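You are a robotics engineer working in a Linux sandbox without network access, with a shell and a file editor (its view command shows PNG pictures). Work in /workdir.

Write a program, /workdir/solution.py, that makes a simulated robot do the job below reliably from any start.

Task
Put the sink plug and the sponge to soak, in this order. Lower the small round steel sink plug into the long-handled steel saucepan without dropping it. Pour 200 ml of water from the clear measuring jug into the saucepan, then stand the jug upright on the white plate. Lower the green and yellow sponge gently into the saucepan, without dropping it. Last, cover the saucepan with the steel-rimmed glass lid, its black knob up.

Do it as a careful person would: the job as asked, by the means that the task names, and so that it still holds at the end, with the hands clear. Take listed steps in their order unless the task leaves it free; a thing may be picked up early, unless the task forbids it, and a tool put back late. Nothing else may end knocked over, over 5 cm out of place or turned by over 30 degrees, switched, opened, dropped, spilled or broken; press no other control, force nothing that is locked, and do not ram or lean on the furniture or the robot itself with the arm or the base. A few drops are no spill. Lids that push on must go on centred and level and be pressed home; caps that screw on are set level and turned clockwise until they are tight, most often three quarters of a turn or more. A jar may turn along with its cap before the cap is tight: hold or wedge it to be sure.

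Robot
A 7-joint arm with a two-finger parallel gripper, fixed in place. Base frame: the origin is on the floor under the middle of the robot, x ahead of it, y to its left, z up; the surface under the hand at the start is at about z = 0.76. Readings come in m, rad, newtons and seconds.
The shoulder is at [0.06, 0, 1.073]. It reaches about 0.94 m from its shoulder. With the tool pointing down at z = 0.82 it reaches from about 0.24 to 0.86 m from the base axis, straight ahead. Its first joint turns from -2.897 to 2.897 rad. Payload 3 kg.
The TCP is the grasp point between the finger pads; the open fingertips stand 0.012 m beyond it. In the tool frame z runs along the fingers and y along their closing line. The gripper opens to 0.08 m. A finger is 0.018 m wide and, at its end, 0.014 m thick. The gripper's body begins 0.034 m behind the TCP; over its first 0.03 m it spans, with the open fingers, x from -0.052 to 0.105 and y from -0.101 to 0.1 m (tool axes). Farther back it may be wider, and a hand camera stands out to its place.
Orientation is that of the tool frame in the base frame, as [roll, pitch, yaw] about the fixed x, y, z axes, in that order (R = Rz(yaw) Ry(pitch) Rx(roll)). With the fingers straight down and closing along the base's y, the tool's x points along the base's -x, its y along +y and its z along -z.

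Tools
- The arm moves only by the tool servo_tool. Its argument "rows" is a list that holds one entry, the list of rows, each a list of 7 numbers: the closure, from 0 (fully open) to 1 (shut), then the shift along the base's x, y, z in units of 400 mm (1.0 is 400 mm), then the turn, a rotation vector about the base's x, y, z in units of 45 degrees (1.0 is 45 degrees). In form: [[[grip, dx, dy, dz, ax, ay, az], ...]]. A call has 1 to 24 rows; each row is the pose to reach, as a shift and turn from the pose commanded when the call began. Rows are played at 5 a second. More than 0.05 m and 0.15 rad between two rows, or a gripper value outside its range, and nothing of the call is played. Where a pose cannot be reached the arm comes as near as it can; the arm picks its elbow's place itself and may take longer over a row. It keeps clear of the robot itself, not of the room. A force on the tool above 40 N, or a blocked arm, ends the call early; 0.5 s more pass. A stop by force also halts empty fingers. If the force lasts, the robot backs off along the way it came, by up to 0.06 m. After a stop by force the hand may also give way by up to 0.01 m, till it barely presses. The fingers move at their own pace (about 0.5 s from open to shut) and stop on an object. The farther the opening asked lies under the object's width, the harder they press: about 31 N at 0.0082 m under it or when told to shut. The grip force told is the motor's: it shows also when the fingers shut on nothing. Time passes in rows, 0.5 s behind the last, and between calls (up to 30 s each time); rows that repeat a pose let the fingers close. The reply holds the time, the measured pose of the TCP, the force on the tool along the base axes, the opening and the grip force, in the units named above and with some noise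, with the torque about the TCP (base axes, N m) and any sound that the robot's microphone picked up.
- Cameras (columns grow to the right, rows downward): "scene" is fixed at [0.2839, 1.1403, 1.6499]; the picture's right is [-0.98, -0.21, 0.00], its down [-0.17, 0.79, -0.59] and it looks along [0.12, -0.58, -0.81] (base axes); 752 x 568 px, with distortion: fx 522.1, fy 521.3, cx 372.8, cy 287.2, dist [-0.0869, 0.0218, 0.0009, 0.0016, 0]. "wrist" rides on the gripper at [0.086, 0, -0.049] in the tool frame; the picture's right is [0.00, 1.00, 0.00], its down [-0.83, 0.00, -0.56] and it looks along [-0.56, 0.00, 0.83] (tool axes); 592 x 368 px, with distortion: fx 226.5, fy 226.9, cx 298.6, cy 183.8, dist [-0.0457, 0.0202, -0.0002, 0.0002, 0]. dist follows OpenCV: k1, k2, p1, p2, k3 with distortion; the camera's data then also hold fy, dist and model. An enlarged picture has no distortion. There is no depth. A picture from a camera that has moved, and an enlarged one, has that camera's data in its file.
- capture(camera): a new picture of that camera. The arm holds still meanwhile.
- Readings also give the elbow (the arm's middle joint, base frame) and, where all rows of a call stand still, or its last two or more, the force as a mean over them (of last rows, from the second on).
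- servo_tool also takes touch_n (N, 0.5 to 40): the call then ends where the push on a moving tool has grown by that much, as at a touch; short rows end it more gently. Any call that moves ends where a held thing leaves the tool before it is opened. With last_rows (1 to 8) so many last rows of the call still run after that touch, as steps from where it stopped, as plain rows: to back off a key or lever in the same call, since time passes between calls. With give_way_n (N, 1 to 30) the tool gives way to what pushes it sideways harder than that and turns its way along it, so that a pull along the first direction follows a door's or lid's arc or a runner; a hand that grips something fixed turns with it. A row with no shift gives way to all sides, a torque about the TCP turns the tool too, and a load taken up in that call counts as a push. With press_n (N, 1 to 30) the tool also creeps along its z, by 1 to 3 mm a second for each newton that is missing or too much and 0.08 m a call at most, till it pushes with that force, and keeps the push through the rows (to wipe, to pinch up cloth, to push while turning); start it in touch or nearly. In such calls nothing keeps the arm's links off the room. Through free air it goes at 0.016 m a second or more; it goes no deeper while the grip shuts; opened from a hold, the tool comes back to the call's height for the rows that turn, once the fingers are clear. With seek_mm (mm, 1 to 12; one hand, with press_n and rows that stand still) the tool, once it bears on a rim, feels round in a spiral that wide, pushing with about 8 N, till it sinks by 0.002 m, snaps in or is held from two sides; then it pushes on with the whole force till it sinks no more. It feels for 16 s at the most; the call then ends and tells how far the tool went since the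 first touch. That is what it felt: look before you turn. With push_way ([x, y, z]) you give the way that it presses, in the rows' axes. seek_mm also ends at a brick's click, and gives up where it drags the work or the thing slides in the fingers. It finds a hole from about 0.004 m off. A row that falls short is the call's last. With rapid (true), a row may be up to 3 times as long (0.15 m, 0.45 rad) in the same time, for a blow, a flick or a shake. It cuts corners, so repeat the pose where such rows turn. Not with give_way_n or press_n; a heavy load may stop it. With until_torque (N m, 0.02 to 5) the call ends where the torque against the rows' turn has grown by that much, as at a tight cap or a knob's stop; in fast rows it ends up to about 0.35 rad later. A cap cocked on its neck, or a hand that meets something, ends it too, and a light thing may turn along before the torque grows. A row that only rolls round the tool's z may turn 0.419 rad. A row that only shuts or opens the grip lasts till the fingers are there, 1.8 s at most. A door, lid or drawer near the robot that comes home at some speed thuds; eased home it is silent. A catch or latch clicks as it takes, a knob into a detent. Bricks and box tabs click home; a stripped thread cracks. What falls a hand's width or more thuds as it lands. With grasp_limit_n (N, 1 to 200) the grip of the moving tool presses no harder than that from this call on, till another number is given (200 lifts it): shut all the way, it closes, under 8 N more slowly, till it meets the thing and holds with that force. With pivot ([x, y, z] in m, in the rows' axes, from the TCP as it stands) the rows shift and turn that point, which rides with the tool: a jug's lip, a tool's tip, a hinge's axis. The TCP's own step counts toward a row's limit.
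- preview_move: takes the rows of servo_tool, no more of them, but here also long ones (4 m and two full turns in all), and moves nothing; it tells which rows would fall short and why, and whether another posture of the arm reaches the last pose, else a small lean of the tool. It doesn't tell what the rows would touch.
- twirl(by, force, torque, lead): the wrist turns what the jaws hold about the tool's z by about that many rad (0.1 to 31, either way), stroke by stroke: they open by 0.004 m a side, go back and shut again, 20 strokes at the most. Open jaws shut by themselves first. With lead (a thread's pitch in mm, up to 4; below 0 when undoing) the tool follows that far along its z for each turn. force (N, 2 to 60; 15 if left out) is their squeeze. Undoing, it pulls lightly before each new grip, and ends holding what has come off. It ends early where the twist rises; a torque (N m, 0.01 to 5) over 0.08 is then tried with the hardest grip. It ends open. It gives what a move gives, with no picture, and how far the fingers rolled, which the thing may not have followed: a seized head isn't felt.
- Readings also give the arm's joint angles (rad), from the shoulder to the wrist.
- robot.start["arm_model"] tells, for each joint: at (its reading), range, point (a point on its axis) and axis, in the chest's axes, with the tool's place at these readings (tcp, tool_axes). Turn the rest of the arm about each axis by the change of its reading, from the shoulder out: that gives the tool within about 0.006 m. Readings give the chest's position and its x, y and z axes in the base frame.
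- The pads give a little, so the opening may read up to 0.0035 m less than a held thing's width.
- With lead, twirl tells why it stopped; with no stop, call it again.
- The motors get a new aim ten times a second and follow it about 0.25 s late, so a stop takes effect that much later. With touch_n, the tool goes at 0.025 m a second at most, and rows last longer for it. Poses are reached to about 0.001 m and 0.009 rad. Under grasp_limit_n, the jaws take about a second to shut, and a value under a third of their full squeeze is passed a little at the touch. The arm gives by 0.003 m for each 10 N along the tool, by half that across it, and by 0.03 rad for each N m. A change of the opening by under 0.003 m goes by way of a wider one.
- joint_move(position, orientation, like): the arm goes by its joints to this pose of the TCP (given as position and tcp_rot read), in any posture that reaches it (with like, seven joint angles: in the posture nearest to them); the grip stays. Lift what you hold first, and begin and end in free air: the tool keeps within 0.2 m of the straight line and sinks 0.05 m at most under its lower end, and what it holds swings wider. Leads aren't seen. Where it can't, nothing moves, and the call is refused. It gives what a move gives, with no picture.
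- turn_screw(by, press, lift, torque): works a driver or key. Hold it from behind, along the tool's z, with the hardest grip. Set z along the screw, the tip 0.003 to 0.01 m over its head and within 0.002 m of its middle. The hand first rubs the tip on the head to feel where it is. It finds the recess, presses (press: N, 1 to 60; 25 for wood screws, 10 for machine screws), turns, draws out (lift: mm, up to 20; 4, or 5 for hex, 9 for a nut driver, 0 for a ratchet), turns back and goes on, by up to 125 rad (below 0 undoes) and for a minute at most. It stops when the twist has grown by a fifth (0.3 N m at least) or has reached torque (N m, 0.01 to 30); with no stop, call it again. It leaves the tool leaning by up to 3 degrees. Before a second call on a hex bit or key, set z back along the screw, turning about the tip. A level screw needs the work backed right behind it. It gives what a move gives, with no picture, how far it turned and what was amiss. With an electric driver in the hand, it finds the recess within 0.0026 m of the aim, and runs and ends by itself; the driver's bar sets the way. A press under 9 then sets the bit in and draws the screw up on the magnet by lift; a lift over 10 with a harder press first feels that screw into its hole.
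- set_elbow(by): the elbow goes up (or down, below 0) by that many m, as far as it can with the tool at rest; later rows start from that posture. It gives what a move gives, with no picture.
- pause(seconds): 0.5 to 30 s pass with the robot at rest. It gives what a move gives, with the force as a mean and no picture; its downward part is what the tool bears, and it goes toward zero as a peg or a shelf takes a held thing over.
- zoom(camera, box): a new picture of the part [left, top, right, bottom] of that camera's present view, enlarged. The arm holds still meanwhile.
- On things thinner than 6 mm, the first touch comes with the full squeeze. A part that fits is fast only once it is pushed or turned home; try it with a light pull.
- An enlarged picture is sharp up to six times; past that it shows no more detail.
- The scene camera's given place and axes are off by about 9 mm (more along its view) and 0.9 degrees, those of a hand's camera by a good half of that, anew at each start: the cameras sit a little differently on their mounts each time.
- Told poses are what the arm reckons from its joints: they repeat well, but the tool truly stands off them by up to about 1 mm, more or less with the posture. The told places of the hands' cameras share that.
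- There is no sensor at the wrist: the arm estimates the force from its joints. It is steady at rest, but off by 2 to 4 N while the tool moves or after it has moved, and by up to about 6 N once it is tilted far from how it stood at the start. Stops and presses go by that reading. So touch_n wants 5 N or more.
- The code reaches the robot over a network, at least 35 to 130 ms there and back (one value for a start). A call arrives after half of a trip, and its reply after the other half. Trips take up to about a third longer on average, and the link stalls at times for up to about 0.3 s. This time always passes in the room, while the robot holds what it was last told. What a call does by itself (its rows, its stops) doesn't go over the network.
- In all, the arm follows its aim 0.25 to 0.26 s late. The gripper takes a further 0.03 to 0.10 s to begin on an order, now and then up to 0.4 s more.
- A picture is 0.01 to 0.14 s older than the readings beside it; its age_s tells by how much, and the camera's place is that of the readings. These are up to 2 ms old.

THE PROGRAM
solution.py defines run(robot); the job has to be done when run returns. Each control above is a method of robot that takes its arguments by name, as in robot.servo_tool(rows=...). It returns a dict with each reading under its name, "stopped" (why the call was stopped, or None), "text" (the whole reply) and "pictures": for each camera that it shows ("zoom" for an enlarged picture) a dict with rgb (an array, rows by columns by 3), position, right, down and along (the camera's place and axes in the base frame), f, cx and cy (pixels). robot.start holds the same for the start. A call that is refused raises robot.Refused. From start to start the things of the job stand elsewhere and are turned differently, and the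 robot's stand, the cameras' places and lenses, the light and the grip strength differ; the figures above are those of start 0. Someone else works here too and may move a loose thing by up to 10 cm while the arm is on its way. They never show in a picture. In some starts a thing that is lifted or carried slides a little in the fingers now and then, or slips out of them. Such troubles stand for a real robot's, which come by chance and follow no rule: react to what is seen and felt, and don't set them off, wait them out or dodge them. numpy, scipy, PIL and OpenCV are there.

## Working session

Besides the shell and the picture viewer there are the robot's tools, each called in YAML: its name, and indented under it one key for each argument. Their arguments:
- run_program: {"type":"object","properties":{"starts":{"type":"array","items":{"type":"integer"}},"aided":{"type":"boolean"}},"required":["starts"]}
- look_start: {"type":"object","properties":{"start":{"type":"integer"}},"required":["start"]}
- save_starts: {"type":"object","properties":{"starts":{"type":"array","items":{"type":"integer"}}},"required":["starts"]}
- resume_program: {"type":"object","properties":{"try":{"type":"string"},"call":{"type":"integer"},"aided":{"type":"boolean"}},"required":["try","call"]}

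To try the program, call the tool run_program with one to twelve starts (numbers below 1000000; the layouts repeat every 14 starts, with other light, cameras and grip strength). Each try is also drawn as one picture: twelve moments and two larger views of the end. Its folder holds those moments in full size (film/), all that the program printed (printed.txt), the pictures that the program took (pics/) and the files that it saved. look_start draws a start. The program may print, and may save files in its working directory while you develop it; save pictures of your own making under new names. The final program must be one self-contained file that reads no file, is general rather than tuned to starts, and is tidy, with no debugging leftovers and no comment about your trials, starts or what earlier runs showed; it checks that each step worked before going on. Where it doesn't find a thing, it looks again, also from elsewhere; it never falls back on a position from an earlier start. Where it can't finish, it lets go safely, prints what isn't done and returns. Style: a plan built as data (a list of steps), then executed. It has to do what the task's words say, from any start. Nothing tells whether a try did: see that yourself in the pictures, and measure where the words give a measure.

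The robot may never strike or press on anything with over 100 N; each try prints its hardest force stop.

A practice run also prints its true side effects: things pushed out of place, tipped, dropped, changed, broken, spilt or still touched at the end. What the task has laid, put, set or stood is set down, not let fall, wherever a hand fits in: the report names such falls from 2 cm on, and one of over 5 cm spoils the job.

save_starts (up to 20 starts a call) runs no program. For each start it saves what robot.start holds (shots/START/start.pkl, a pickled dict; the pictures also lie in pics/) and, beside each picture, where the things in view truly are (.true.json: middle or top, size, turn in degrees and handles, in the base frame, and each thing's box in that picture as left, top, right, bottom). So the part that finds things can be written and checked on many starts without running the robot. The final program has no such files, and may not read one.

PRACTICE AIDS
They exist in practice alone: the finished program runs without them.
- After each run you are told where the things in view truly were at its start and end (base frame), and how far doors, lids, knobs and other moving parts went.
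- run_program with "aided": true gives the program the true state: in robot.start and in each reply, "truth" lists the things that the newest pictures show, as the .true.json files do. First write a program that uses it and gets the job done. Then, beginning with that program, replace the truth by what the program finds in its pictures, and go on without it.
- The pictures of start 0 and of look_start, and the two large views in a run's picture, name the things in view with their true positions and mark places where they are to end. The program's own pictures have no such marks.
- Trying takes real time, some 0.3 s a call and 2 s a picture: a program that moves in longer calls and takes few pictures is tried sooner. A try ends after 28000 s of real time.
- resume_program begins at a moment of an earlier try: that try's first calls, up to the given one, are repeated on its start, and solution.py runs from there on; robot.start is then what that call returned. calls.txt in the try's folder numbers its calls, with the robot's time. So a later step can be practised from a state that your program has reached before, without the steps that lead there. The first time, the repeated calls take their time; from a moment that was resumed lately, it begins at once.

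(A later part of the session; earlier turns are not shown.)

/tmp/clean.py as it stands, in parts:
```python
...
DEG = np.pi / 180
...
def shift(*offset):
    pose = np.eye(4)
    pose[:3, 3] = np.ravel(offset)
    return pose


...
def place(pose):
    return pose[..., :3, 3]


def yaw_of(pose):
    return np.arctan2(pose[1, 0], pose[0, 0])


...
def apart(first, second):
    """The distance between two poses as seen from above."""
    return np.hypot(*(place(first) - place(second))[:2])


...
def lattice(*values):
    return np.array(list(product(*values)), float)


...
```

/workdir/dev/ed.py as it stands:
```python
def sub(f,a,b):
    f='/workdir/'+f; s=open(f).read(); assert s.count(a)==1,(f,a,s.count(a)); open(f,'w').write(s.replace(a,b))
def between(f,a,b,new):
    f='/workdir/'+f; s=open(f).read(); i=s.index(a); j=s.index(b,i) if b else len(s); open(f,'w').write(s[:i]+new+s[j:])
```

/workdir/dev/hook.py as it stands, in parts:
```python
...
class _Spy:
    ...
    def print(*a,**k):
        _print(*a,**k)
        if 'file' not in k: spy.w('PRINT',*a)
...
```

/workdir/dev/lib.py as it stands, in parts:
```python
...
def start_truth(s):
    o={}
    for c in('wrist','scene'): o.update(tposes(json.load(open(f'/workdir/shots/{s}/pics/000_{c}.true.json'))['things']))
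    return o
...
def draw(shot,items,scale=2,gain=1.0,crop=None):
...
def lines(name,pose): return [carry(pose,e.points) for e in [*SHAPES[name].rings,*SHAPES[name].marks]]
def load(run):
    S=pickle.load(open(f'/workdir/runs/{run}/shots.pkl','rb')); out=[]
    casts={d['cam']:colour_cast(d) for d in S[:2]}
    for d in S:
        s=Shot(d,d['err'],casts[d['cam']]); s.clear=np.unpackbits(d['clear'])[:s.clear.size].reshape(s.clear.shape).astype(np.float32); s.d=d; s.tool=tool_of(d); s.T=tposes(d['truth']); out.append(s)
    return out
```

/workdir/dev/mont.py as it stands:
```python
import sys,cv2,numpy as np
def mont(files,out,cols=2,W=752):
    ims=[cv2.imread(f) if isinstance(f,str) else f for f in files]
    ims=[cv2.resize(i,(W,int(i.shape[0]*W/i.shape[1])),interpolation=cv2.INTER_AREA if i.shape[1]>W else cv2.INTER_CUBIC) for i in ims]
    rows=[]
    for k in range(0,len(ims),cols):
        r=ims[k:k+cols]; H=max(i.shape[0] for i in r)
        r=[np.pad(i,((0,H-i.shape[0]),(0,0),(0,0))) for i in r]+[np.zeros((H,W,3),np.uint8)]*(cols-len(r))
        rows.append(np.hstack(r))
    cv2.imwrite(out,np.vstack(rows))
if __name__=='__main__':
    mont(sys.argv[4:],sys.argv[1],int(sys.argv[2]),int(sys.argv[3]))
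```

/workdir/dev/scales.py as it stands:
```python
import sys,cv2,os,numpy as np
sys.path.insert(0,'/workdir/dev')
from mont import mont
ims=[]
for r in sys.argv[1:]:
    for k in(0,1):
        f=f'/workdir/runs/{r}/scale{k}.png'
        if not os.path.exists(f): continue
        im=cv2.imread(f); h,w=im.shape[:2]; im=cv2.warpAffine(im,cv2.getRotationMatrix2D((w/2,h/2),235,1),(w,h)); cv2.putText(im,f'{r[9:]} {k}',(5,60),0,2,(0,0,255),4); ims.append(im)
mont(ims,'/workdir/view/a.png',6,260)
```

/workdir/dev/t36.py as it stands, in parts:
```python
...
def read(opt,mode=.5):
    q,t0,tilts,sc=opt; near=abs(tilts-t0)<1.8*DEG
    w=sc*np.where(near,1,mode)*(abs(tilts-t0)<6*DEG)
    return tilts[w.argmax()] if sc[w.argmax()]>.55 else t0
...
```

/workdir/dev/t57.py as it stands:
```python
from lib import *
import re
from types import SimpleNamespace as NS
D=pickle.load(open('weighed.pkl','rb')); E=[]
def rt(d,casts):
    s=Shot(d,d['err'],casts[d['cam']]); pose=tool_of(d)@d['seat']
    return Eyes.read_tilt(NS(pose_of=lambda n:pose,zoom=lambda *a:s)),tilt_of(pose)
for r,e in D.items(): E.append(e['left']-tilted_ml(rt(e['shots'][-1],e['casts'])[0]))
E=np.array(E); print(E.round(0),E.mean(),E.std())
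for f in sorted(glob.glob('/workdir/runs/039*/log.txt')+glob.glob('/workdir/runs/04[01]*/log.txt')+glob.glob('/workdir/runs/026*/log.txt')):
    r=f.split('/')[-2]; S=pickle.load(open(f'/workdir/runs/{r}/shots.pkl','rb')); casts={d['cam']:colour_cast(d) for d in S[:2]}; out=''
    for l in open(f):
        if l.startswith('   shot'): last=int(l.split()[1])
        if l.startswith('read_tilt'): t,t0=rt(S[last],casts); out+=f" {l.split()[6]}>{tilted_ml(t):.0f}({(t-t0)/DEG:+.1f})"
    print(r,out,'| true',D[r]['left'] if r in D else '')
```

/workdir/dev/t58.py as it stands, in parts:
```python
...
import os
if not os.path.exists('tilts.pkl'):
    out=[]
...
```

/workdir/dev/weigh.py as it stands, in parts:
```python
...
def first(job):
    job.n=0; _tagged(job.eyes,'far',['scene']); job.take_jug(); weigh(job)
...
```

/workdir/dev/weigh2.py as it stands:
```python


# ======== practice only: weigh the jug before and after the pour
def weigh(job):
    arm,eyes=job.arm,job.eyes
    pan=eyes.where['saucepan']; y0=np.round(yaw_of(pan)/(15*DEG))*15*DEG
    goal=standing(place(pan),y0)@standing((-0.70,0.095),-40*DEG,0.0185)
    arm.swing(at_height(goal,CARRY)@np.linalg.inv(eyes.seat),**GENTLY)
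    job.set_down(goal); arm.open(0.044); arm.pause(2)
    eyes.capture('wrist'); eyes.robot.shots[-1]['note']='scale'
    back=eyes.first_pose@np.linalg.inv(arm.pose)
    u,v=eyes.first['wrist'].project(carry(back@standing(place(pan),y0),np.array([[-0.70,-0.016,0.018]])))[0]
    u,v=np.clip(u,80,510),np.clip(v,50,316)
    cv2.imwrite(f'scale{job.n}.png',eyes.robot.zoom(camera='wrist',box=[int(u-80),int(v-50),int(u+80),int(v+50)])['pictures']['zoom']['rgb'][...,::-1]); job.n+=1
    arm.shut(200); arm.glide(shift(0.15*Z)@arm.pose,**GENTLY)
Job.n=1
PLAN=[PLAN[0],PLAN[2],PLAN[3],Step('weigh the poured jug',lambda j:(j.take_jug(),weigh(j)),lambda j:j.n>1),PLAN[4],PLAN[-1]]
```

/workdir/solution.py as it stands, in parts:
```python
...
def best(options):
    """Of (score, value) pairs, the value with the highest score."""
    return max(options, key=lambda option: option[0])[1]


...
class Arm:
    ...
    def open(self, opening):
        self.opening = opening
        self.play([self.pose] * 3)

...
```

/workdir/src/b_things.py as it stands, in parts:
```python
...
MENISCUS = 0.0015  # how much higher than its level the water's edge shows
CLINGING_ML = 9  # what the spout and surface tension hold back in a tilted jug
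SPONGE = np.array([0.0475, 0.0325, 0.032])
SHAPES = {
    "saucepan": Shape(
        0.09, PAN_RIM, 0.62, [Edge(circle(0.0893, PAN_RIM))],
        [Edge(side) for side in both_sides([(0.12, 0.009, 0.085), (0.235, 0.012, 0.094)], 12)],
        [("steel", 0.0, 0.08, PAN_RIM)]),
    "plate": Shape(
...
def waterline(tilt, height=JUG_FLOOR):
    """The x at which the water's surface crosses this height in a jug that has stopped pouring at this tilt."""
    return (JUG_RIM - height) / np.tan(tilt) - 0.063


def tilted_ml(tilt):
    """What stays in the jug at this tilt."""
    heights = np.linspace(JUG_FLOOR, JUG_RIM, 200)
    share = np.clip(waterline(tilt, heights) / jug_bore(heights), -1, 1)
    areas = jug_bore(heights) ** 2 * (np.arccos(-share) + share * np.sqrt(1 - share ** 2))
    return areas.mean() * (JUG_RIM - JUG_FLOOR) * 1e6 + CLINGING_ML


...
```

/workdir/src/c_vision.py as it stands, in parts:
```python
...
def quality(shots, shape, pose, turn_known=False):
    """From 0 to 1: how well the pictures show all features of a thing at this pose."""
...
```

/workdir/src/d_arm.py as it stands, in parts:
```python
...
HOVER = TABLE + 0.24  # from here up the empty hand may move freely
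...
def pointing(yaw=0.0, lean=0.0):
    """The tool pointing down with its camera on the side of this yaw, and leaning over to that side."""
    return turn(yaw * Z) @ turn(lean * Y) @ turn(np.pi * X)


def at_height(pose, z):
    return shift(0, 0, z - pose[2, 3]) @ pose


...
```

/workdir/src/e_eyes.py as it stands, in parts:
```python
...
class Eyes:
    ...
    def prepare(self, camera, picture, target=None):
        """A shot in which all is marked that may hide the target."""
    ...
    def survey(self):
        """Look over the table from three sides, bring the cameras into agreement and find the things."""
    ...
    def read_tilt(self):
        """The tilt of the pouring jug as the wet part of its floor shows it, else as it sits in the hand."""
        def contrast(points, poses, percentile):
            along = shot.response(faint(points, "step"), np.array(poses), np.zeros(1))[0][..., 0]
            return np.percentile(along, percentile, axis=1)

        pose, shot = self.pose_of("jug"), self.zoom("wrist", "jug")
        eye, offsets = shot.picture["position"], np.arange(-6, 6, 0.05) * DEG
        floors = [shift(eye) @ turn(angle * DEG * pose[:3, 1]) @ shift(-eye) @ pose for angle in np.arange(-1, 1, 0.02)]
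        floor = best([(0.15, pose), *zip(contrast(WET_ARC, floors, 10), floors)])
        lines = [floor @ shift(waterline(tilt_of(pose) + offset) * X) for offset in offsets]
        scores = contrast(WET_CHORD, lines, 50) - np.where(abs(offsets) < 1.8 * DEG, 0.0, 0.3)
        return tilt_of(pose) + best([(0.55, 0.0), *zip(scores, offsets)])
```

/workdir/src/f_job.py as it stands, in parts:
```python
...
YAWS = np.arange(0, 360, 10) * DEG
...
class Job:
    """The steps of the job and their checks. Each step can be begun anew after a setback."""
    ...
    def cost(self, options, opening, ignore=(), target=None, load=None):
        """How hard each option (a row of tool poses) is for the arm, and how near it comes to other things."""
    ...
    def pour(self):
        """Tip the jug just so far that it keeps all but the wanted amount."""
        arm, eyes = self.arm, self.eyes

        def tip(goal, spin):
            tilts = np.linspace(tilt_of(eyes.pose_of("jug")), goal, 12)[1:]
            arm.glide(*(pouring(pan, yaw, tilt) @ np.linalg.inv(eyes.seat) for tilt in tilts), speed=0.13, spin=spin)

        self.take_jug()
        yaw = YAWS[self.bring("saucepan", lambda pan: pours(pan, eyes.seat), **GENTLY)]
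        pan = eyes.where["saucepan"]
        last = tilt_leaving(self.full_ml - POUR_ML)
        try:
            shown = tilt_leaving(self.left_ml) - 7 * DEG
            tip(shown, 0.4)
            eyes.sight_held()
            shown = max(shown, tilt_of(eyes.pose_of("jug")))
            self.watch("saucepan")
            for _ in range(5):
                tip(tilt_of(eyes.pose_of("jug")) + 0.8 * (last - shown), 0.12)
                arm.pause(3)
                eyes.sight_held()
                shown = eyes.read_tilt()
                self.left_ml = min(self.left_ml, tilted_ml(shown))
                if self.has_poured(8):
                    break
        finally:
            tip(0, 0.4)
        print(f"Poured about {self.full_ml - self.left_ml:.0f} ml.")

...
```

```bash
cd /workdir/dev && sed -i 's/tilts.pkl/tilts2.pkl/g' t58.py && python t58.py
```

```text
166
L50 top [0.43 0.59 0.89 1.03 1.18] second [0.34 0.46 0.54 0.67]
L25 top [0.01 0.05 0.38 0.8  1.04] second [0.18 0.3  0.38 0.52]
L10 top [-0.13 -0.08 -0.05  0.66  0.94] second [0.09 0.25 0.3  0.35]
G50 top [0.08 0.09 0.11 0.15 0.17] second [0.11 0.14 0.16 0.18]
024_start52 22 [0.4  0.59 0.27] [-2.85  0.05  0.03] [-3.2  -0.02 -0.02] [1.45 0.09 0.06]
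024_start52 25 [0.2  0.59 0.19] [0.55 0.23 0.14] [-4.1   0.08  0.  ] [0.05 0.15 0.06]
024_start52 28 [0.45 0.52 0.22] [0.55 0.19 0.06] [-5.3  -0.   -0.04] [1.95 0.09 0.08]
024_start52 31 [0.7  0.58 0.21] [0.7  0.19 0.05] [-5.35  0.01 -0.02] [1.15 0.1  0.06]
024_start55 22 [0.8  0.92 0.23] [ 0.6   0.52 -0.  ] [ 0.7   0.42 -0.06] [-0.05  0.08  0.08]
024_start55 25 [0.5  1.1  0.38] [0.45 0.91 0.01] [ 0.4   0.57 -0.09] [1.3  0.08 0.06]
024_start55 28 [1.3  1.09 0.37] [1.45 0.88 0.07] [ 1.55  0.68 -0.11] [0.75 0.09 0.06]
024_start56 25 [0.35 1.09 0.35] [0.2  1.   0.24] [0.3  0.93 0.21] [-0.2   0.15  0.13]
024_start57 22 [-0.4   1.33  0.63] [-0.35  0.97 -0.02] [-5.05 -0.07 -0.07] [0.2  0.14 0.1 ]
024_start57 25 [-0.    1.32  0.5 ] [-0.6   0.84  0.04] [-5.95 -0.   -0.11] [-0.05  0.16  0.1 ]
025_start63 39 [1.05 0.87 0.43] [1.65 0.32 0.21] [2.05 0.07 0.02] [1.4  0.11 0.1 ]
025_start63 42 [1.1  0.96 0.52] [1.   0.49 0.08] [-5.9  -0.01 -0.02] [-0.3   0.11  0.09]
025_start63 45 [0.55 0.98 0.33] [0.85 0.73 0.31] [ 0.2   0.27 -0.07] [3.15 0.09 0.08]
025_start63 48 [0.9  0.92 0.26] [0.55 0.49 0.33] [ 0.25  0.15 -0.07] [1.75 0.1  0.1 ]
025_start67 39 [0.9  1.32 0.32] [0.75 1.14 0.24] [0.75 0.83 0.07] [1.3  0.17 0.1 ]
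026_start69 22 [-1.75  0.57  0.43] [-2.65  0.01 -0.03] [-4.95 -0.06 -0.16] [1.2  0.16 0.08]
026_start69 25 [-1.8   0.43  0.37] [-2.55  0.05  0.01] [-6.   -0.05 -0.17] [0.85 0.15 0.08]
026_start69 28 [-1.9   0.63  0.37] [-2.7   0.07  0.02] [-5.15 -0.02 -0.19] [0.9  0.16 0.1 ]
026_start71 22 [0.15 0.73 0.2 ] [-0.9   0.01  0.01] [-5.95 -0.05 -0.05] [0.6  0.1  0.06]
026_start71 25 [0.15 0.82 0.29] [-0.8   0.04  0.01] [ 5.15 -0.06 -0.09] [0.1  0.08 0.06]
026_start71 28 [-0.1   0.69  0.54] [-1.1   0.38  0.  ] [-4.9  -0.07 -0.1 ] [-1.    0.1   0.08]
026_start71 31 [-0.25  0.84  0.26] [-1.5   0.1  -0.02] [-5.65 -0.1  -0.11] [0.2  0.14 0.11]
039_start2003 31 [0.45 0.78 0.25] [-0.3   0.17  0.01] [-4.8  -0.04 -0.1 ] [0.45 0.1  0.07]
039_start2003 34 [0.45 0.94 0.41] [-0.15  0.41 -0.04] [ 4.45 -0.1  -0.12] [0.35 0.17 0.11]
039_start2003 37 [0.6  0.93 0.39] [-0.15  0.4  -0.03] [ 3.7  -0.05 -0.1 ] [0.8  0.19 0.09]
039_start2003 40 [0.6  1.05 0.49] [-0.1   0.4  -0.01] [ 4.25 -0.07 -0.08] [0.65 0.17 0.09]
039_start2009 31 [0.1  0.91 0.16] [-0.1   0.38  0.03] [-1.1  -0.03 -0.03] [-0.    0.08  0.04]
039_start2009 37 [0.15 0.9  0.16] [-0.1   0.39  0.03] [ 4.65 -0.05 -0.06] [0.35 0.09 0.04]
040_start1008 22 [0.65 1.49 0.18] [0.6  1.15 0.11] [0.75 0.88 0.1 ] [1.35 0.16 0.14]
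040_start2003 22 [0.25 0.82 0.29] [-0.2   0.44  0.05] [ 5.95 -0.06 -0.12] [0.75 0.12 0.07]
040_start2003 25 [0.25 1.06 0.29] [-0.65  0.15 -0.01] [ 3.2  -0.09 -0.09] [0.45 0.15 0.09]
040_start2003 28 [0.2  1.05 0.27] [-0.15  0.55  0.02] [-5.65 -0.07 -0.09] [0.5  0.15 0.09]
040_start2003 31 [-0.05  0.93  0.67] [-0.3   0.45  0.  ] [-5.1  -0.06 -0.14] [0.85 0.14 0.08]
040_start2003 34 [0.5  1.   0.41] [-0.2   0.41 -0.02] [ 3.6  -0.13 -0.14] [0.45 0.18 0.11]
041_start2003 22 [0.25 0.8  0.22] [-0.65  0.04  0.02] [ 5.1  -0.06 -0.08] [0.5  0.13 0.06]
041_start2003 25 [0.2  0.94 0.43] [-0.65  0.19 -0.01] [ 5.6  -0.1  -0.14] [0.25 0.16 0.09]
041_start2003 28 [0.4  1.36 0.31] [-0.15  0.67  0.02] [-5.6   0.   -0.08] [0.8  0.16 0.09]
041_start2003 31 [0.5 1.  0.4] [-0.25  0.24 -0.  ] [-5.5  -0.07 -0.15] [0.4  0.13 0.1 ]
041_start2064 25 [0.4  1.38 0.18] [0.45 1.2  0.14] [0.4  1.1  0.05] [1.15 0.12 0.07]
041_start2064 28 [0.3  1.3  0.31] [0.3  1.13 0.17] [0.4  1.07 0.15] [1.5  0.11 0.08]
```

```bash
cd /workdir/dev && python - <<'EOF'
from ed import *
sub('src/e_eyes.py','best([(0.55, 0.0)','best([(0.7, 0.0)')
sub('src/b_things.py','np.tan(tilt) - 0.063','np.tan(tilt) - 0.064')
sub('src/b_things.py','CLINGING_ML = 9 ','CLINGING_ML = 10 ')
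s=open('t57.py').read(); s=s[:s.index('for f in sorted')]+"""F=np.array([e['left']-tilted_ml(rt(e['shots'][-1],e['casts'])[1]) for r,e in D.items() if r>'04']); print(F.round(0),F.mean(),F.std())"""; open('t57.py','w').write(s)
EOF
python t57.py; cd ..; cat src/*.py dev/weigh2.py dev/hook.py > solution.py
```

```text
[  1.  -3.   2.   1.   2.   3.  -1.   1.   5.   2.  -1.   2.   2.   1.  -1.   2.  -2.  10.   2. -10.  -0.   0.  -0.   4.   5.   0.  -3.  -1.   4.   4.  -4.   3.   4.
  -1.] 0.9440570722204991 3.2989006892350763
[ 0.  4.  2. -4. -4. -8.  1. 11. -6.  3. -3. -7.] -0.9036523055620407 5.215806530285317
```

run_program:
  starts: [51,2003,69,77,52,2069]
  aided: true

```text
start 51: the program ran to its end; ended at 147 s after 77 calls; force stops 0; side effects: none; picture: runs/042_start51/film.png
truly, at the start (base frame, m): plug middle [0.546, -0.065, 0.773], turned -149.0 degrees; saucepan middle [0.801, 0.047, 0.809], turned -45.0 degrees; measuring jug middle [0.633, 0.244, 0.832], turned -45.0 degrees; side plate middle [0.783, 0.359, 0.77], turned -41.0 degrees; sponge middle [0.433, 0.071, 0.776]; saucepan lid middle [0.815, -0.276, 0.789], turned -41.0 degrees; storage jar lid middle [0.509, 0.361, 0.894], turned -33.0 degrees
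truly, at the end (base frame, m): plug middle [0.546, -0.065, 0.773], turned -149.0 degrees; saucepan middle [0.801, 0.047, 0.809], turned -45.0 degrees; measuring jug middle [0.776, 0.342, 0.839], turned -124.0 degrees; side plate middle [0.783, 0.359, 0.77], turned -41.0 degrees; sponge middle [0.433, 0.071, 0.776]; saucepan lid middle [0.815, -0.276, 0.789], turned -41.0 degrees; storage jar lid middle [0.509, 0.361, 0.894], turned -33.0 degrees; storage jar middle [0.509, 0.361, 0.829], turned -33.0 degrees; almond bowl middle [0.633, 0.52, 0.783], turned -45.0 degrees; steel milk jug middle [0.914, 0.548, 0.828], turned 105.0 degrees; big grinder jar middle [1.044, 0.158, 0.833], turned -45.0 degrees; cardamom bowl middle [0.714, 0.594, 0.774], turned -45.0 degrees
truly, parts that move: kitchen scale tare button slides from 0 (shut) to 2 (open) mm: -0 at the start, -0 to -0 on the way, -0 at the end
The jug holds about 297 ml.
Poured about 192 ml.
All steps are done.

start 2003: the program ran to its end; ended at 147 s after 82 calls; force stops 0; side effects: none; picture: runs/042_start2003/film.png
truly, at the start (base frame, m): plug middle [0.259, 0.393, 0.773], turned -33.0 degrees; saucepan middle [0.433, 0.65, 0.809], turned 0.0 degrees; measuring jug middle [0.175, 0.67, 0.832], turned 0.0 degrees; side plate middle [0.298, 0.875, 0.77], turned -76.0 degrees; sponge middle [0.108, 0.481, 0.776]; saucepan lid middle [0.555, 0.419, 0.789], turned 88.0 degrees
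truly, at the end (base frame, m): plug middle [0.259, 0.393, 0.773], turned -33.0 degrees; saucepan middle [0.433, 0.65, 0.809], turned 0.0 degrees; measuring jug middle [0.302, 0.859, 0.839], turned -87.0 degrees; side plate middle [0.298, 0.875, 0.77], turned -76.0 degrees; sponge middle [0.108, 0.481, 0.776]; saucepan lid middle [0.555, 0.419, 0.789], turned 88.0 degrees; big grinder jar middle [0.527, 0.9, 0.833], turned 0.0 degrees; storage jar lid middle [0.005, 0.665, 0.894], turned 12.0 degrees; storage jar middle [0.005, 0.665, 0.829], turned 12.0 degrees; flour sieve middle [0.315, 1.085, 0.784], turned 0.0 degrees; steel milk jug middle [0.159, 1.084, 0.828], turned 150.0 degrees
truly, parts that move: kitchen scale tare button slides from 0 (shut) to 2 (open) mm: -0 at the start, -0 to -0 on the way, -0 at the end; big grinder jar lid pin slides from 0 (shut) to 3 (open) mm: -0 at the start, -0 to -0 on the way, -0 at the end
The jug holds about 294 ml.
Poured about 192 ml.
All steps are done.

start 69: the program ran to its end; ended at 151 s after 82 calls; force stops 0; side effects: none; picture: runs/042_start69/film.png
truly, at the start (base frame, m): plug middle [0.457, 0.34, 0.773], turned -138.0 degrees; saucepan middle [0.533, 0.6, 0.809], turned 0.0 degrees; measuring jug middle [0.275, 0.62, 0.832], turned 0.0 degrees; side plate middle [0.317, 0.823, 0.77], turned -106.0 degrees; sponge middle [0.256, 0.427, 0.776]; saucepan lid middle [0.692, 0.386, 0.789], turned 15.0 degrees
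truly, at the end (base frame, m): plug middle [0.457, 0.34, 0.773], turned -138.0 degrees; saucepan middle [0.533, 0.6, 0.809], turned 0.0 degrees; measuring jug middle [0.315, 0.808, 0.839], turned -100.0 degrees; side plate middle [0.317, 0.823, 0.77], turned -106.0 degrees; sponge middle [0.256, 0.427, 0.776]; saucepan lid middle [0.692, 0.386, 0.789], turned 15.0 degrees; storage jar lid middle [0.105, 0.615, 0.894], turned 12.0 degrees; storage jar middle [0.105, 0.615, 0.829], turned 12.0 degrees; almond bowl middle [0.08, 0.815, 0.783], turned 0.0 degrees; steel milk jug middle [0.259, 1.034, 0.828], turned 150.0 degrees; big grinder jar middle [0.627, 0.85, 0.833], turned 0.0 degrees; cardamom bowl middle [0.085, 0.925, 0.774], turned 0.0 degrees; flour sieve middle [0.415, 1.035, 0.784], turned 0.0 degrees; spice pot lid middle [0.09, 1.045, 0.844], turned 0.0 degrees
truly, parts that move: kitchen scale tare button slides from 0 (shut) to 2 (open) mm: -0 at the start, -0 to -0 on the way, -0 at the end
The jug holds about 300 ml.
Poured about 201 ml.
All steps are done.

start 77: the program ran to its end; ended at 147 s after 82 calls; force stops 0; side effects: none; picture: runs/042_start77/film.png
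truly, at the start (base frame, m): plug middle [0.384, 0.385, 0.773], turned 173.0 degrees; saucepan middle [0.483, 0.55, 0.809], turned 0.0 degrees; measuring jug middle [0.225, 0.57, 0.832], turned 0.0 degrees; side plate middle [0.222, 0.777, 0.77], turned 178.0 degrees; sponge middle [0.252, 0.37, 0.776]; saucepan lid middle [0.599, 0.348, 0.789], turned -96.0 degrees
truly, at the end (base frame, m): plug middle [0.384, 0.385, 0.773], turned 173.0 degrees; saucepan middle [0.483, 0.55, 0.809], turned 0.0 degrees; measuring jug middle [0.227, 0.763, 0.839], turned -79.0 degrees; side plate middle [0.222, 0.777, 0.77], turned 177.0 degrees; sponge middle [0.252, 0.37, 0.776]; saucepan lid middle [0.599, 0.348, 0.789], turned -96.0 degrees; storage jar lid middle [0.055, 0.565, 0.894], turned 12.0 degrees; storage jar middle [0.055, 0.565, 0.829], turned 12.0 degrees; almond bowl middle [0.03, 0.765, 0.783], turned 0.0 degrees; steel milk jug middle [0.209, 0.984, 0.828], turned 150.0 degrees; cardamom bowl middle [0.035, 0.875, 0.774], turned 0.0 degrees; spice pot lid middle [0.04, 0.995, 0.844], turned 0.0 degrees; big grinder jar middle [0.577, 0.8, 0.833], turned 0.0 degrees; flour sieve middle [0.365, 0.985, 0.784], turned 0.0 degrees
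truly, parts that move: kitchen scale tare button slides from 0 (shut) to 2 (open) mm: -0 at the start, -0 to -0 on the way, -0 at the end
The jug holds about 299 ml.
Poured about 196 ml.
All steps are done.

start 52: the program ran to its end; ended at 146 s after 81 calls; force stops 0; side effects: none; picture: runs/042_start52/film.png
truly, at the start (base frame, m): plug middle [0.523, -0.018, 0.773], turned -67.0 degrees; saucepan middle [0.731, 0.118, 0.809], turned -45.0 degrees; measuring jug middle [0.51, 0.289, 0.832], turned -125.0 degrees; side plate middle [0.702, 0.47, 0.77], turned -137.0 degrees; sponge middle [0.293, 0.228, 0.776]; saucepan lid middle [0.845, -0.26, 0.789], turned 135.0 degrees; storage jar lid middle [0.438, 0.431, 0.894], turned -33.0 degrees
truly, at the end (base frame, m): plug middle [0.523, -0.018, 0.773], turned -67.0 degrees; saucepan middle [0.731, 0.118, 0.809], turned -45.0 degrees; measuring jug middle [0.696, 0.456, 0.839], turned -121.0 degrees; side plate middle [0.702, 0.47, 0.77], turned -137.0 degrees; sponge middle [0.293, 0.228, 0.776]; saucepan lid middle [0.845, -0.26, 0.789], turned 135.0 degrees; storage jar lid middle [0.438, 0.431, 0.894], turned -33.0 degrees; storage jar middle [0.438, 0.431, 0.829], turned -33.0 degrees; almond bowl middle [0.562, 0.59, 0.783], turned -45.0 degrees; steel milk jug middle [0.844, 0.618, 0.828], turned 105.0 degrees; cardamom bowl middle [0.643, 0.665, 0.774], turned -45.0 degrees; spice pot lid middle [0.732, 0.746, 0.844], turned -45.0 degrees; big grinder jar middle [0.973, 0.229, 0.833], turned -45.0 degrees; flour sieve middle [0.955, 0.509, 0.784], turned -45.0 degrees
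truly, parts that move: kitchen scale tare button slides from 0 (shut) to 2 (open) mm: -0 at the start, -0 to -0 on the way, -0 at the end
The jug holds about 301 ml.
Poured about 192 ml.
All steps are done.

start 2069: the program ran to its end; ended at 146 s after 82 calls; force stops 0; side effects: none; picture: runs/042_start2069/film.png
truly, at the start (base frame, m): plug middle [0.412, 0.291, 0.773], turned -8.0 degrees; saucepan middle [0.483, 0.55, 0.809], turned 0.0 degrees; measuring jug middle [0.225, 0.57, 0.832], turned 0.0 degrees; side plate middle [0.25, 0.79, 0.77], turned 0.0 degrees; sponge middle [0.076, 0.395, 0.776]; saucepan lid middle [0.821, 0.361, 0.789], turned -80.0 degrees; storage jar lid middle [0.055, 0.565, 0.894], turned 12.0 degrees; storage jar middle [0.055, 0.565, 0.829], turned 12.0 degrees; spoon middle [-0.055, 0.585, 0.769], turned 94.0 degrees; teaspoon middle [-0.12, 0.575, 0.767], turned 87.0 degrees
truly, at the end (base frame, m): plug middle [0.412, 0.291, 0.773], turned -8.0 degrees; saucepan middle [0.483, 0.55, 0.809], turned 0.0 degrees; measuring jug middle [0.251, 0.775, 0.839], turned -80.0 degrees; side plate middle [0.25, 0.79, 0.77], turned 0.0 degrees; sponge middle [0.076, 0.395, 0.776]; saucepan lid middle [0.821, 0.361, 0.789], turned -80.0 degrees; storage jar lid middle [0.055, 0.565, 0.894], turned 12.0 degrees; storage jar middle [0.055, 0.565, 0.829], turned 12.0 degrees; steel milk jug middle [0.209, 0.984, 0.828], turned 150.0 degrees; almond bowl middle [0.03, 0.765, 0.783], turned 0.0 degrees; big grinder jar middle [0.577, 0.8, 0.833], turned 0.0 degrees; cardamom bowl middle [0.035, 0.875, 0.774], turned 0.0 degrees; flour sieve middle [0.365, 0.985, 0.784], turned 0.0 degrees; spice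 pot lid middle [0.04, 0.995, 0.844], turned 0.0 degrees
truly, parts that move: kitchen scale tare button slides from 0 (shut) to 2 (open) mm: -0 at the start, -0 to -0 on the way, -0 at the end
The jug holds about 302 ml.
Poured about 196 ml.
All steps are done.
```

```bash
cd /workdir && cat src/*.py > solution.py; rm -f view/a.png; python dev/scales.py 042_start51 042_start2003 042_start69 042_start77 042_start52 042_start2069; for r in runs/042_*; do echo $r $(grep read_tilt $r/log.txt | awk '{print $7}' | tr '\n' ' '); done
```

```text
runs/042_start2003 160 108 102
runs/042_start2069 141 116 106
runs/042_start51 147 105
runs/042_start52 153 116 109
runs/042_start69 148 113 99
runs/042_start77 147 118 103
```

View /workdir/view/a.png

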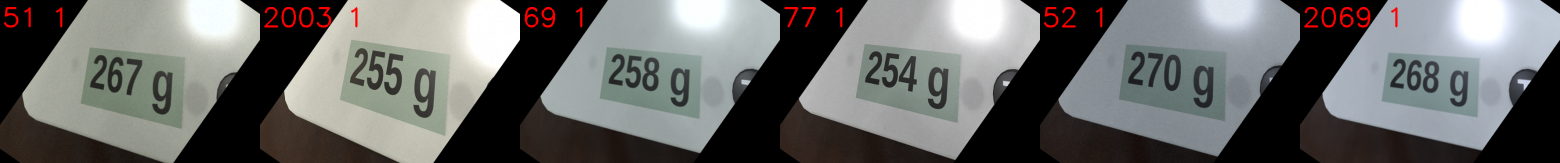

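```bash
cd /workdir && sed -i 's/if self.has_poured(8):/if self.has_poured(6):/' src/f_job.py && cat src/*.py > solution.py && cp -r src src_bak_043; awk 'length>120' solution.py; python - <<'EOF'
import ast,re
s=open('/workdir/solution.py').read(); t=ast.parse(s)
names=[n.name for n in ast.walk(t) if isinstance(n,(ast.FunctionDef,ast.ClassDef))]+[n.id for n in ast.walk(t) if isinstance(n,ast.Name) and isinstance(n.ctx,ast.Store)]+[a.asname or a.name for n in ast.walk(t) if isinstance(n,(ast.Import,ast.ImportFrom)) for a in n.names]
print('unused',[n for n in set(names) if len(re.findall(r'\b'+n+r'\b',s))<2]); print(len(s.splitlines()), re.findall(r'truth|\S*open\(|pickle',s), re.findall(r'\n{4,}|[^\n]\n\n# ----',s))
EOF
grep -n "#" solution.py | grep -v "# ----" | cut -c1-150; md5sum solution.py
```

```text
unused ['run']
1254 ['open(', 'arm.open(', 'self.arm.open('] []
95:# The origin is the middle of the foot; x points to the handle, or along the sponge.
111:    sure: float  # the quality from which a sighting counts
112:    rings: list = ()  # edges that look the same from all sides
113:    marks: list = ()  # edges that show how the thing is turned
114:    patches: list = ()  # coloured rings: colour, inner and outer radius, height
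143:WET_ARC = circle(0.047, JUG_FLOOR, 128, 232, 13)  # this and the chord bound the water on a tilted jug's floor
145:MENISCUS = 0.0015  # how much higher than its level the water's edge shows
146:CLINGING_ML = 10  # what the spout and surface tension hold back in a tilted jug
176:# The same things against steel or china instead of the dark table.
186:# What each camera sees of a thing in the hand.
274:BLOOM = 0.28  # pixels by which bright things look larger than they are
552:HOVER = TABLE + 0.24  # from here up the empty hand may move freely
553:CARRY = TABLE + 0.165  # the underside of a carried thing passes over all that stands on the table
554:REACH = 0.875  # up to here from the shoulder's axis the hand can grip a thing from above
580:        self.low[3] = 0.68  # short of the stretched elbow
718:# Views of a place: the hand camera's heading and dip in degrees, and how far it stands beyond and left of the place.
863:        ups = tool[2, :3], self.seat[:3, 2]  # as it is held now, and as it was held upright
895:    squeeze: float  # newtons at most
896:    widths: tuple  # between which the jaws hold the thing
897:    entry: float = 0.0  # how far the fingers come in along the thing's x
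933:        self.offsets = {}  # of the placed things from the middles of their targets
c73fa6f2b0e0889258fdf6529da259ca  solution.py
```

run_program:
  starts: [3010,3011,3012,3013,3014,3015,3016]

```text
start 3010: the program ran to its end; ended at 219 s after 128 calls; force stops 0; side effects: none; picture: runs/043_start3010/film.png
truly, at the start (base frame, m): plug middle [0.554, 0.335, 0.773], turned -164.0 degrees; saucepan middle [0.483, 0.6, 0.809], turned 0.0 degrees; measuring jug middle [0.171, 0.427, 0.832], turned 133.0 degrees; side plate middle [0.25, 0.84, 0.77], turned 0.0 degrees; sponge middle [0.443, 0.371, 0.776]; saucepan lid middle [0.753, 0.366, 0.789], turned -99.0 degrees; storage jar lid middle [0.055, 0.615, 0.894], turned 12.0 degrees
truly, at the end (base frame, m): saucepan middle [0.483, 0.6, 0.809], turned 0.0 degrees; measuring jug middle [0.251, 0.823, 0.839], turned -91.0 degrees; side plate middle [0.25, 0.84, 0.77], turned 0.0 degrees; sponge middle [0.399, 0.592, 0.797]; saucepan lid middle [0.4, 0.601, 0.875], turned -68.0 degrees; storage jar lid middle [0.055, 0.615, 0.894], turned 12.0 degrees; big grinder jar middle [0.577, 0.85, 0.833], turned 0.0 degrees; storage jar middle [0.055, 0.615, 0.829], turned 12.0 degrees
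truly, parts that move: dial turns from 0 (shut) to 355 (open) degrees: 0 at the start, 0 to 0 on the way, 0 at the end; mixer speed dial turns from 0 (shut) to 120 (open) degrees: 0 at the start, 0 to 0 on the way, 0 at the end; mixer pulse button slides from 0 (shut) to 4 (open) mm: -0 at the start, -0 to -0 on the way, -0 at the end
The jug holds about 302 ml.
Poured about 196 ml.
All steps are done.

start 3011: the program ran to its end; ended at 212 s after 130 calls; force stops 0; side effects: none; picture: runs/043_start3011/film.png
truly, at the start (base frame, m): plug middle [0.259, 0.393, 0.773], turned -33.0 degrees; saucepan middle [0.433, 0.65, 0.809], turned 0.0 degrees; measuring jug middle [0.175, 0.67, 0.832], turned 0.0 degrees; side plate middle [0.298, 0.875, 0.77], turned -76.0 degrees; sponge middle [0.108, 0.481, 0.776]; saucepan lid middle [0.555, 0.419, 0.789], turned 88.0 degrees; storage jar lid middle [0.005, 0.665, 0.894], turned 12.0 degrees; storage jar middle [0.005, 0.665, 0.829], turned 12.0 degrees
truly, at the end (base frame, m): saucepan middle [0.433, 0.65, 0.809], turned 0.0 degrees; measuring jug middle [0.3, 0.864, 0.839], turned -79.0 degrees; side plate middle [0.298, 0.875, 0.77], turned -76.0 degrees; sponge middle [0.35, 0.643, 0.797]; saucepan lid middle [0.35, 0.65, 0.875], turned 118.0 degrees; storage jar lid middle [0.005, 0.665, 0.894], turned 12.0 degrees; big grinder jar middle [0.527, 0.9, 0.833], turned 0.0 degrees; storage jar middle [0.005, 0.665, 0.829], turned 12.0 degrees
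truly, parts that move: dial turns from 0 (shut) to 355 (open) degrees: 0 at the start, 0 to 0 on the way, 0 at the end
The jug holds about 298 ml.
Poured about 202 ml.
All steps are done.

start 3012: the program ran to its end; ended at 212 s after 124 calls; force stops 0; side effects: none; picture: runs/043_start3012/film.png
truly, at the start (base frame, m): plug middle [0.238, 0.295, 0.773], turned -5.0 degrees; saucepan middle [0.533, 0.55, 0.809], turned 0.0 degrees; measuring jug middle [0.275, 0.57, 0.832], turned 0.0 degrees; side plate middle [0.34, 0.76, 0.77], turned 179.0 degrees; sponge middle [0.133, 0.393, 0.776]; saucepan lid middle [0.863, 0.319, 0.789], turned -141.0 degrees; storage jar lid middle [0.105, 0.565, 0.894], turned 12.0 degrees; storage jar middle [0.105, 0.565, 0.829], turned 12.0 degrees; spoon middle [-0.005, 0.585, 0.769], turned 94.0 degrees; teaspoon middle [-0.07, 0.575, 0.767], turned 87.0 degrees; kitchen scale tare button middle [-0.195, 0.534, 0.779], slid to -0.0 (shut 0.0, open 0.002); cashew bowl middle [-0.04, 0.725, 0.78], turned 0.0 degrees
truly, at the end (base frame, m): saucepan middle [0.533, 0.55, 0.809], turned 0.0 degrees; measuring jug middle [0.354, 0.747, 0.839], turned -52.0 degrees; side plate middle [0.34, 0.76, 0.77], turned 179.0 degrees; sponge middle [0.452, 0.544, 0.797]; saucepan lid middle [0.451, 0.55, 0.875], turned -112.0 degrees; storage jar lid middle [0.105, 0.565, 0.894], turned 12.0 degrees; big grinder jar middle [0.627, 0.8, 0.833], turned 0.0 degrees; storage jar middle [0.105, 0.565, 0.829], turned 12.0 degrees
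truly, parts that move: kitchen scale tare button slides from 0 (shut) to 2 (open) mm: -0 at the start, -0 to -0 on the way, -0 at the end; dial turns from 0 (shut) to 355 (open) degrees: 0 at the start, 0 to 0 on the way, 0 at the end; mixer speed dial turns from 0 (shut) to 120 (open) degrees: 0 at the start, 0 to 0 on the way, 0 at the end; mixer pulse button slides from 0 (shut) to 4 (open) mm: -0 at the start, -0 to -0 on the way, -0 at the end
The jug holds about 302 ml.
Poured about 204 ml.
All steps are done.

start 3013: the program ran to its end; ended at 203 s after 125 calls; force stops 0; side effects: none; picture: runs/043_start3013/film.png
truly, at the start (base frame, m): plug middle [0.248, 0.383, 0.773], turned 80.0 degrees; saucepan middle [0.483, 0.65, 0.809], turned 0.0 degrees; measuring jug middle [0.209, 0.618, 0.832], turned -95.0 degrees; side plate middle [0.209, 0.887, 0.77], turned 87.0 degrees; sponge middle [0.078, 0.441, 0.776]; saucepan lid middle [0.643, 0.413, 0.789], turned -79.0 degrees; storage jar lid middle [0.055, 0.665, 0.894], turned 12.0 degrees; storage jar middle [0.055, 0.665, 0.829], turned 12.0 degrees
truly, at the end (base frame, m): saucepan middle [0.483, 0.65, 0.809], turned 0.0 degrees; measuring jug middle [0.212, 0.871, 0.839], turned -81.0 degrees; side plate middle [0.209, 0.887, 0.77], turned 87.0 degrees; sponge middle [0.4, 0.641, 0.797]; saucepan lid middle [0.4, 0.65, 0.875], turned -49.0 degrees; storage jar lid middle [0.055, 0.665, 0.894], turned 12.0 degrees; big grinder jar middle [0.577, 0.9, 0.833], turned 0.0 degrees; storage jar middle [0.055, 0.665, 0.829], turned 12.0 degrees
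truly, parts that move: kitchen scale tare button slides from 0 (shut) to 2 (open) mm: -0 at the start, -0 to -0 on the way, -0 at the end; dial turns from 0 (shut) to 355 (open) degrees: 0 at the start, 0 to 0 on the way, 0 at the end
The jug holds about 298 ml.
Poured about 198 ml.
All steps are done.

start 3014: the program ran to its end; ended at 201 s after 124 calls; force stops 0; side effects: none; picture: runs/043_start3014/film.png
truly, at the start (base frame, m): plug middle [0.465, 0.402, 0.773], turned 24.0 degrees; saucepan middle [0.483, 0.55, 0.809], turned 0.0 degrees; measuring jug middle [0.197, 0.556, 0.832], turned -96.0 degrees; side plate middle [0.297, 0.773, 0.77], turned -88.0 degrees; sponge middle [0.27, 0.391, 0.776]; saucepan lid middle [0.641, 0.318, 0.789], turned -179.0 degrees; storage jar lid middle [0.055, 0.565, 0.894], turned 12.0 degrees; storage jar middle [0.055, 0.565, 0.829], turned 12.0 degrees
truly, at the end (base frame, m): plug middle [0.373, 0.515, 0.778], turned 55.0 degrees; saucepan middle [0.483, 0.55, 0.809], turned 0.0 degrees; measuring jug middle [0.302, 0.758, 0.839], turned -69.0 degrees; side plate middle [0.297, 0.773, 0.77], turned -88.0 degrees; sponge middle [0.393, 0.548, 0.797]; saucepan lid middle [0.4, 0.551, 0.875], turned -148.0 degrees; storage jar lid middle [0.055, 0.565, 0.894], turned 12.0 degrees; big grinder jar middle [0.577, 0.8, 0.833], turned 0.0 degrees; storage jar middle [0.055, 0.565, 0.829], turned 12.0 degrees
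truly, parts that move: dial turns from 0 (shut) to 355 (open) degrees: 0 at the start, 0 to 0 on the way, 0 at the end; mixer speed dial turns from 0 (shut) to 120 (open) degrees: 0 at the start, 0 to 0 on the way, 0 at the end
The jug holds about 297 ml.
Poured about 197 ml.
All steps are done.

start 3015: the program ran to its end; ended at 203 s after 125 calls; force stops 0; side effects: none; picture: runs/043_start3015/film.png
truly, at the start (base frame, m): plug middle [0.562, -0.057, 0.773], turned -39.0 degrees; saucepan middle [0.766, 0.083, 0.809], turned -45.0 degrees; measuring jug middle [0.597, 0.28, 0.832], turned -45.0 degrees; side plate middle [0.771, 0.417, 0.77], turned -45.0 degrees; sponge middle [0.339, 0.221, 0.776]; saucepan lid middle [0.808, -0.262, 0.789], turned 48.0 degrees; storage jar lid middle [0.474, 0.396, 0.894], turned -33.0 degrees; storage jar middle [0.474, 0.396, 0.829], turned -33.0 degrees
truly, at the end (base frame, m): plug middle [0.665, 0.125, 0.778], turned -15.0 degrees; saucepan middle [0.766, 0.083, 0.809], turned -45.0 degrees; measuring jug middle [0.766, 0.403, 0.839], turned -110.0 degrees; side plate middle [0.771, 0.417, 0.77], turned -45.0 degrees; sponge middle [0.701, 0.135, 0.796]; saucepan lid middle [0.708, 0.142, 0.875], turned 82.0 degrees; storage jar lid middle [0.474, 0.396, 0.894], turned -33.0 degrees; big grinder jar middle [1.009, 0.193, 0.833], turned -45.0 degrees; storage jar middle [0.474, 0.396, 0.829], turned -33.0 degrees
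truly, parts that move: kitchen scale tare button slides from 0 (shut) to 2 (open) mm: -0 at the start, -0 to -0 on the way, -0 at the end; dial turns from 0 (shut) to 355 (open) degrees: 0 at the start, 0 to 0 on the way, 0 at the end; mixer speed dial turns from 0 (shut) to 120 (open) degrees: 0 at the start, 0 to 0 on the way, 0 at the end; mixer pulse button slides from 0 (shut) to 4 (open) mm: -0 at the start, -0 to -0 on the way, -0 at the end
The jug holds about 300 ml.
Poured about 199 ml.
All steps are done.

start 3016: the program ran to its end; ended at 11 s after 6 calls; force stops 0; side effects: none; picture: runs/043_start3016/film.png
truly, at the start (base frame, m): plug middle [0.232, 0.488, 0.773], turned -80.0 degrees; saucepan middle [0.483, 0.6, 0.809], turned 0.0 degrees; measuring jug middle [0.225, 0.62, 0.832], turned 0.0 degrees; side plate middle [0.284, 0.824, 0.77], turned -106.0 degrees; sponge middle [0.051, 0.476, 0.776]; saucepan lid middle [0.678, 0.395, 0.789], turned -93.0 degrees; storage jar lid middle [0.055, 0.615, 0.894], turned 12.0 degrees; storage jar middle [0.055, 0.615, 0.829], turned 12.0 degrees
truly, at the end (base frame, m): plug middle [0.232, 0.488, 0.773], turned -80.0 degrees; saucepan middle [0.483, 0.6, 0.809], turned 0.0 degrees; measuring jug middle [0.225, 0.62, 0.832], turned 0.0 degrees; side plate middle [0.284, 0.824, 0.77], turned -106.0 degrees; sponge middle [0.051, 0.476, 0.776]; saucepan lid middle [0.678, 0.395, 0.789], turned -93.0 degrees
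Setback in 'lower the plug into the saucepan': there is no safe way for the hand.
Setback in 'lower the plug into the saucepan': there is no safe way for the hand.
Setback in 'lower the plug into the saucepan': there is no safe way for the hand.
Setback in 'lower the plug into the saucepan': there is no safe way for the hand.
Setback in 'lower the plug into the saucepan': there is no safe way for the hand.
Setback in 'lower the plug into the saucepan': there is no safe way for the hand.
Setback in 'lower the plug into the saucepan': there is no safe way for the hand.
Setback in 'lower the plug into the saucepan': there is no safe way for the hand.
Not done: lower the plug into the saucepan; read the jug's level; pour 200 ml into the saucepan; stand the jug on the plate; lower the sponge into the saucepan; cover the saucepan with the lid
```

```bash
cd /workdir && ls runs/043_start3016/pics; cat runs/043_start3016/calls.txt; cat runs/043_start3016/pics/000_wrist.json | head -c 600
```

```text
000_scene.json
000_scene.png
000_wrist.json
000_wrist.png
002_wrist.json
002_wrist.png
005_wrist.json
005_wrist.png
007_wrist.json
007_wrist.png
1 3.4 s joint_move
2 3.4 s capture
3 6.0 s joint_move
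4 6.1 s capture
5 10.6 s joint_move
6 10.7 s capture
{"position": [0.0219, 0.5038, 1.2337], "right": [-0.0001, 1.0, -0.0016], "down": [0.8274, 0.001, 0.5616], "along": [0.5616, -0.0012, -0.8274], "f": 226.5, "cx": 298.6, "cy": 183.8, "fy": 226.9, "dist": [-0.0457, 0.0202, -0.0002, 0.0002, 0], "model": "radial", "age_s": 0.033}
```

save_starts:
  starts: [3016]

```text
shots/3016: start.pkl, pics/000_scene.true.json, pics/000_wrist.true.json
```

```bash
cd /workdir/dev && cat > t59.py <<'EOF'
from lib import *
from types import SimpleNamespace as NS
run,s=sys.argv[1],int(sys.argv[1].split('start')[1])
st=pickle.load(open(f'/workdir/shots/{s}/start.pkl','rb')); P=[]
for f in sorted(glob.glob(f'/workdir/runs/{run}/pics/*_wrist.json'))[1:4]:
    d={k:np.array(v) if isinstance(v,list) else v for k,v in json.load(open(f)).items()}; d['rgb']=cv2.imread(f[:-4]+'png')[...,::-1].copy(); P.append(d)
it=iter(P); job=Job(NS(start=st,capture=lambda camera:{'pictures':{'wrist':next(it)}})); e=job.eyes; e.tour=lambda f:iter(range(3))
e.survey(); T=start_truth(s); shots=[*e.first.values(),*(e.prepare('wrist',p) for p in P)]
print({k:v*1000 for k,v in e.errors.items()},e.casts)
for n,p in e.where.items(): print(n,place(p)[:2].round(3).tolist(),'yaw %.0f'%(yaw_of(p)/DEG),'err %.4f'%apart(p,T[n]) if n in T else '','q %.2f'%quality(shots,SHAPES[n],p),'true q %.2f'%quality(shots,SHAPES[n],T[n]) if n in T else '')
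for W in(dict(e.where),T):
    e.where=W; p=W['plug']; ch=lattice(YAWS,np.array([0,-15,15])*DEG); o=[[p@shift(.026*Z)@pointing(*c),at_height(p@shift(.026*Z)@pointing(*c),HOVER)] for c in ch]; print('cost',(job.cost(o,.044,['plug'])+8*abs(ch[:,1])).min())
    if W is not T: mont([draw(sh,sum((lines(n,p) for n,p in W.items()),[]),1) for sh in shots],'/workdir/view/a.png',3,520)
EOF
rm -f ../view/a.png; python t59.py 043_start3016
```

```text
{'wrist': array([ 3.54, -2.14,  2.43, -2.36,  4.6 , -1.6 ]), 'scene': array([ -3.08,   0.94,  -5.67, -15.59,   7.45, -25.21])} {'wrist': array([1.02, 1.  , 0.97], dtype=float32), 'scene': array([1.02, 1.  , 0.98], dtype=float32)}
saucepan [0.401, 0.599] yaw -0 err 0.0010 q 0.89 true q 0.89
plate [0.284, 0.823] yaw -1 err 0.0011 q 0.95 true q 0.95
lid [0.678, 0.393] yaw -1 err 0.0017 q 0.89 true q 0.88
plug [0.669, 0.799] yaw -1 err 0.5363 q 0.85 true q 0.80
sponge [0.051, 0.475] yaw 16 err 0.0009 q 0.76 true q 0.76
jug [0.21, 0.619] yaw 1 err 0.0012 q 0.71 true q 0.72
jar [0.055, 0.615] yaw -1 err 0.0005 q 0.89 true q 0.88
cost 146.06641108586825
cost 0.5003630222130366
```

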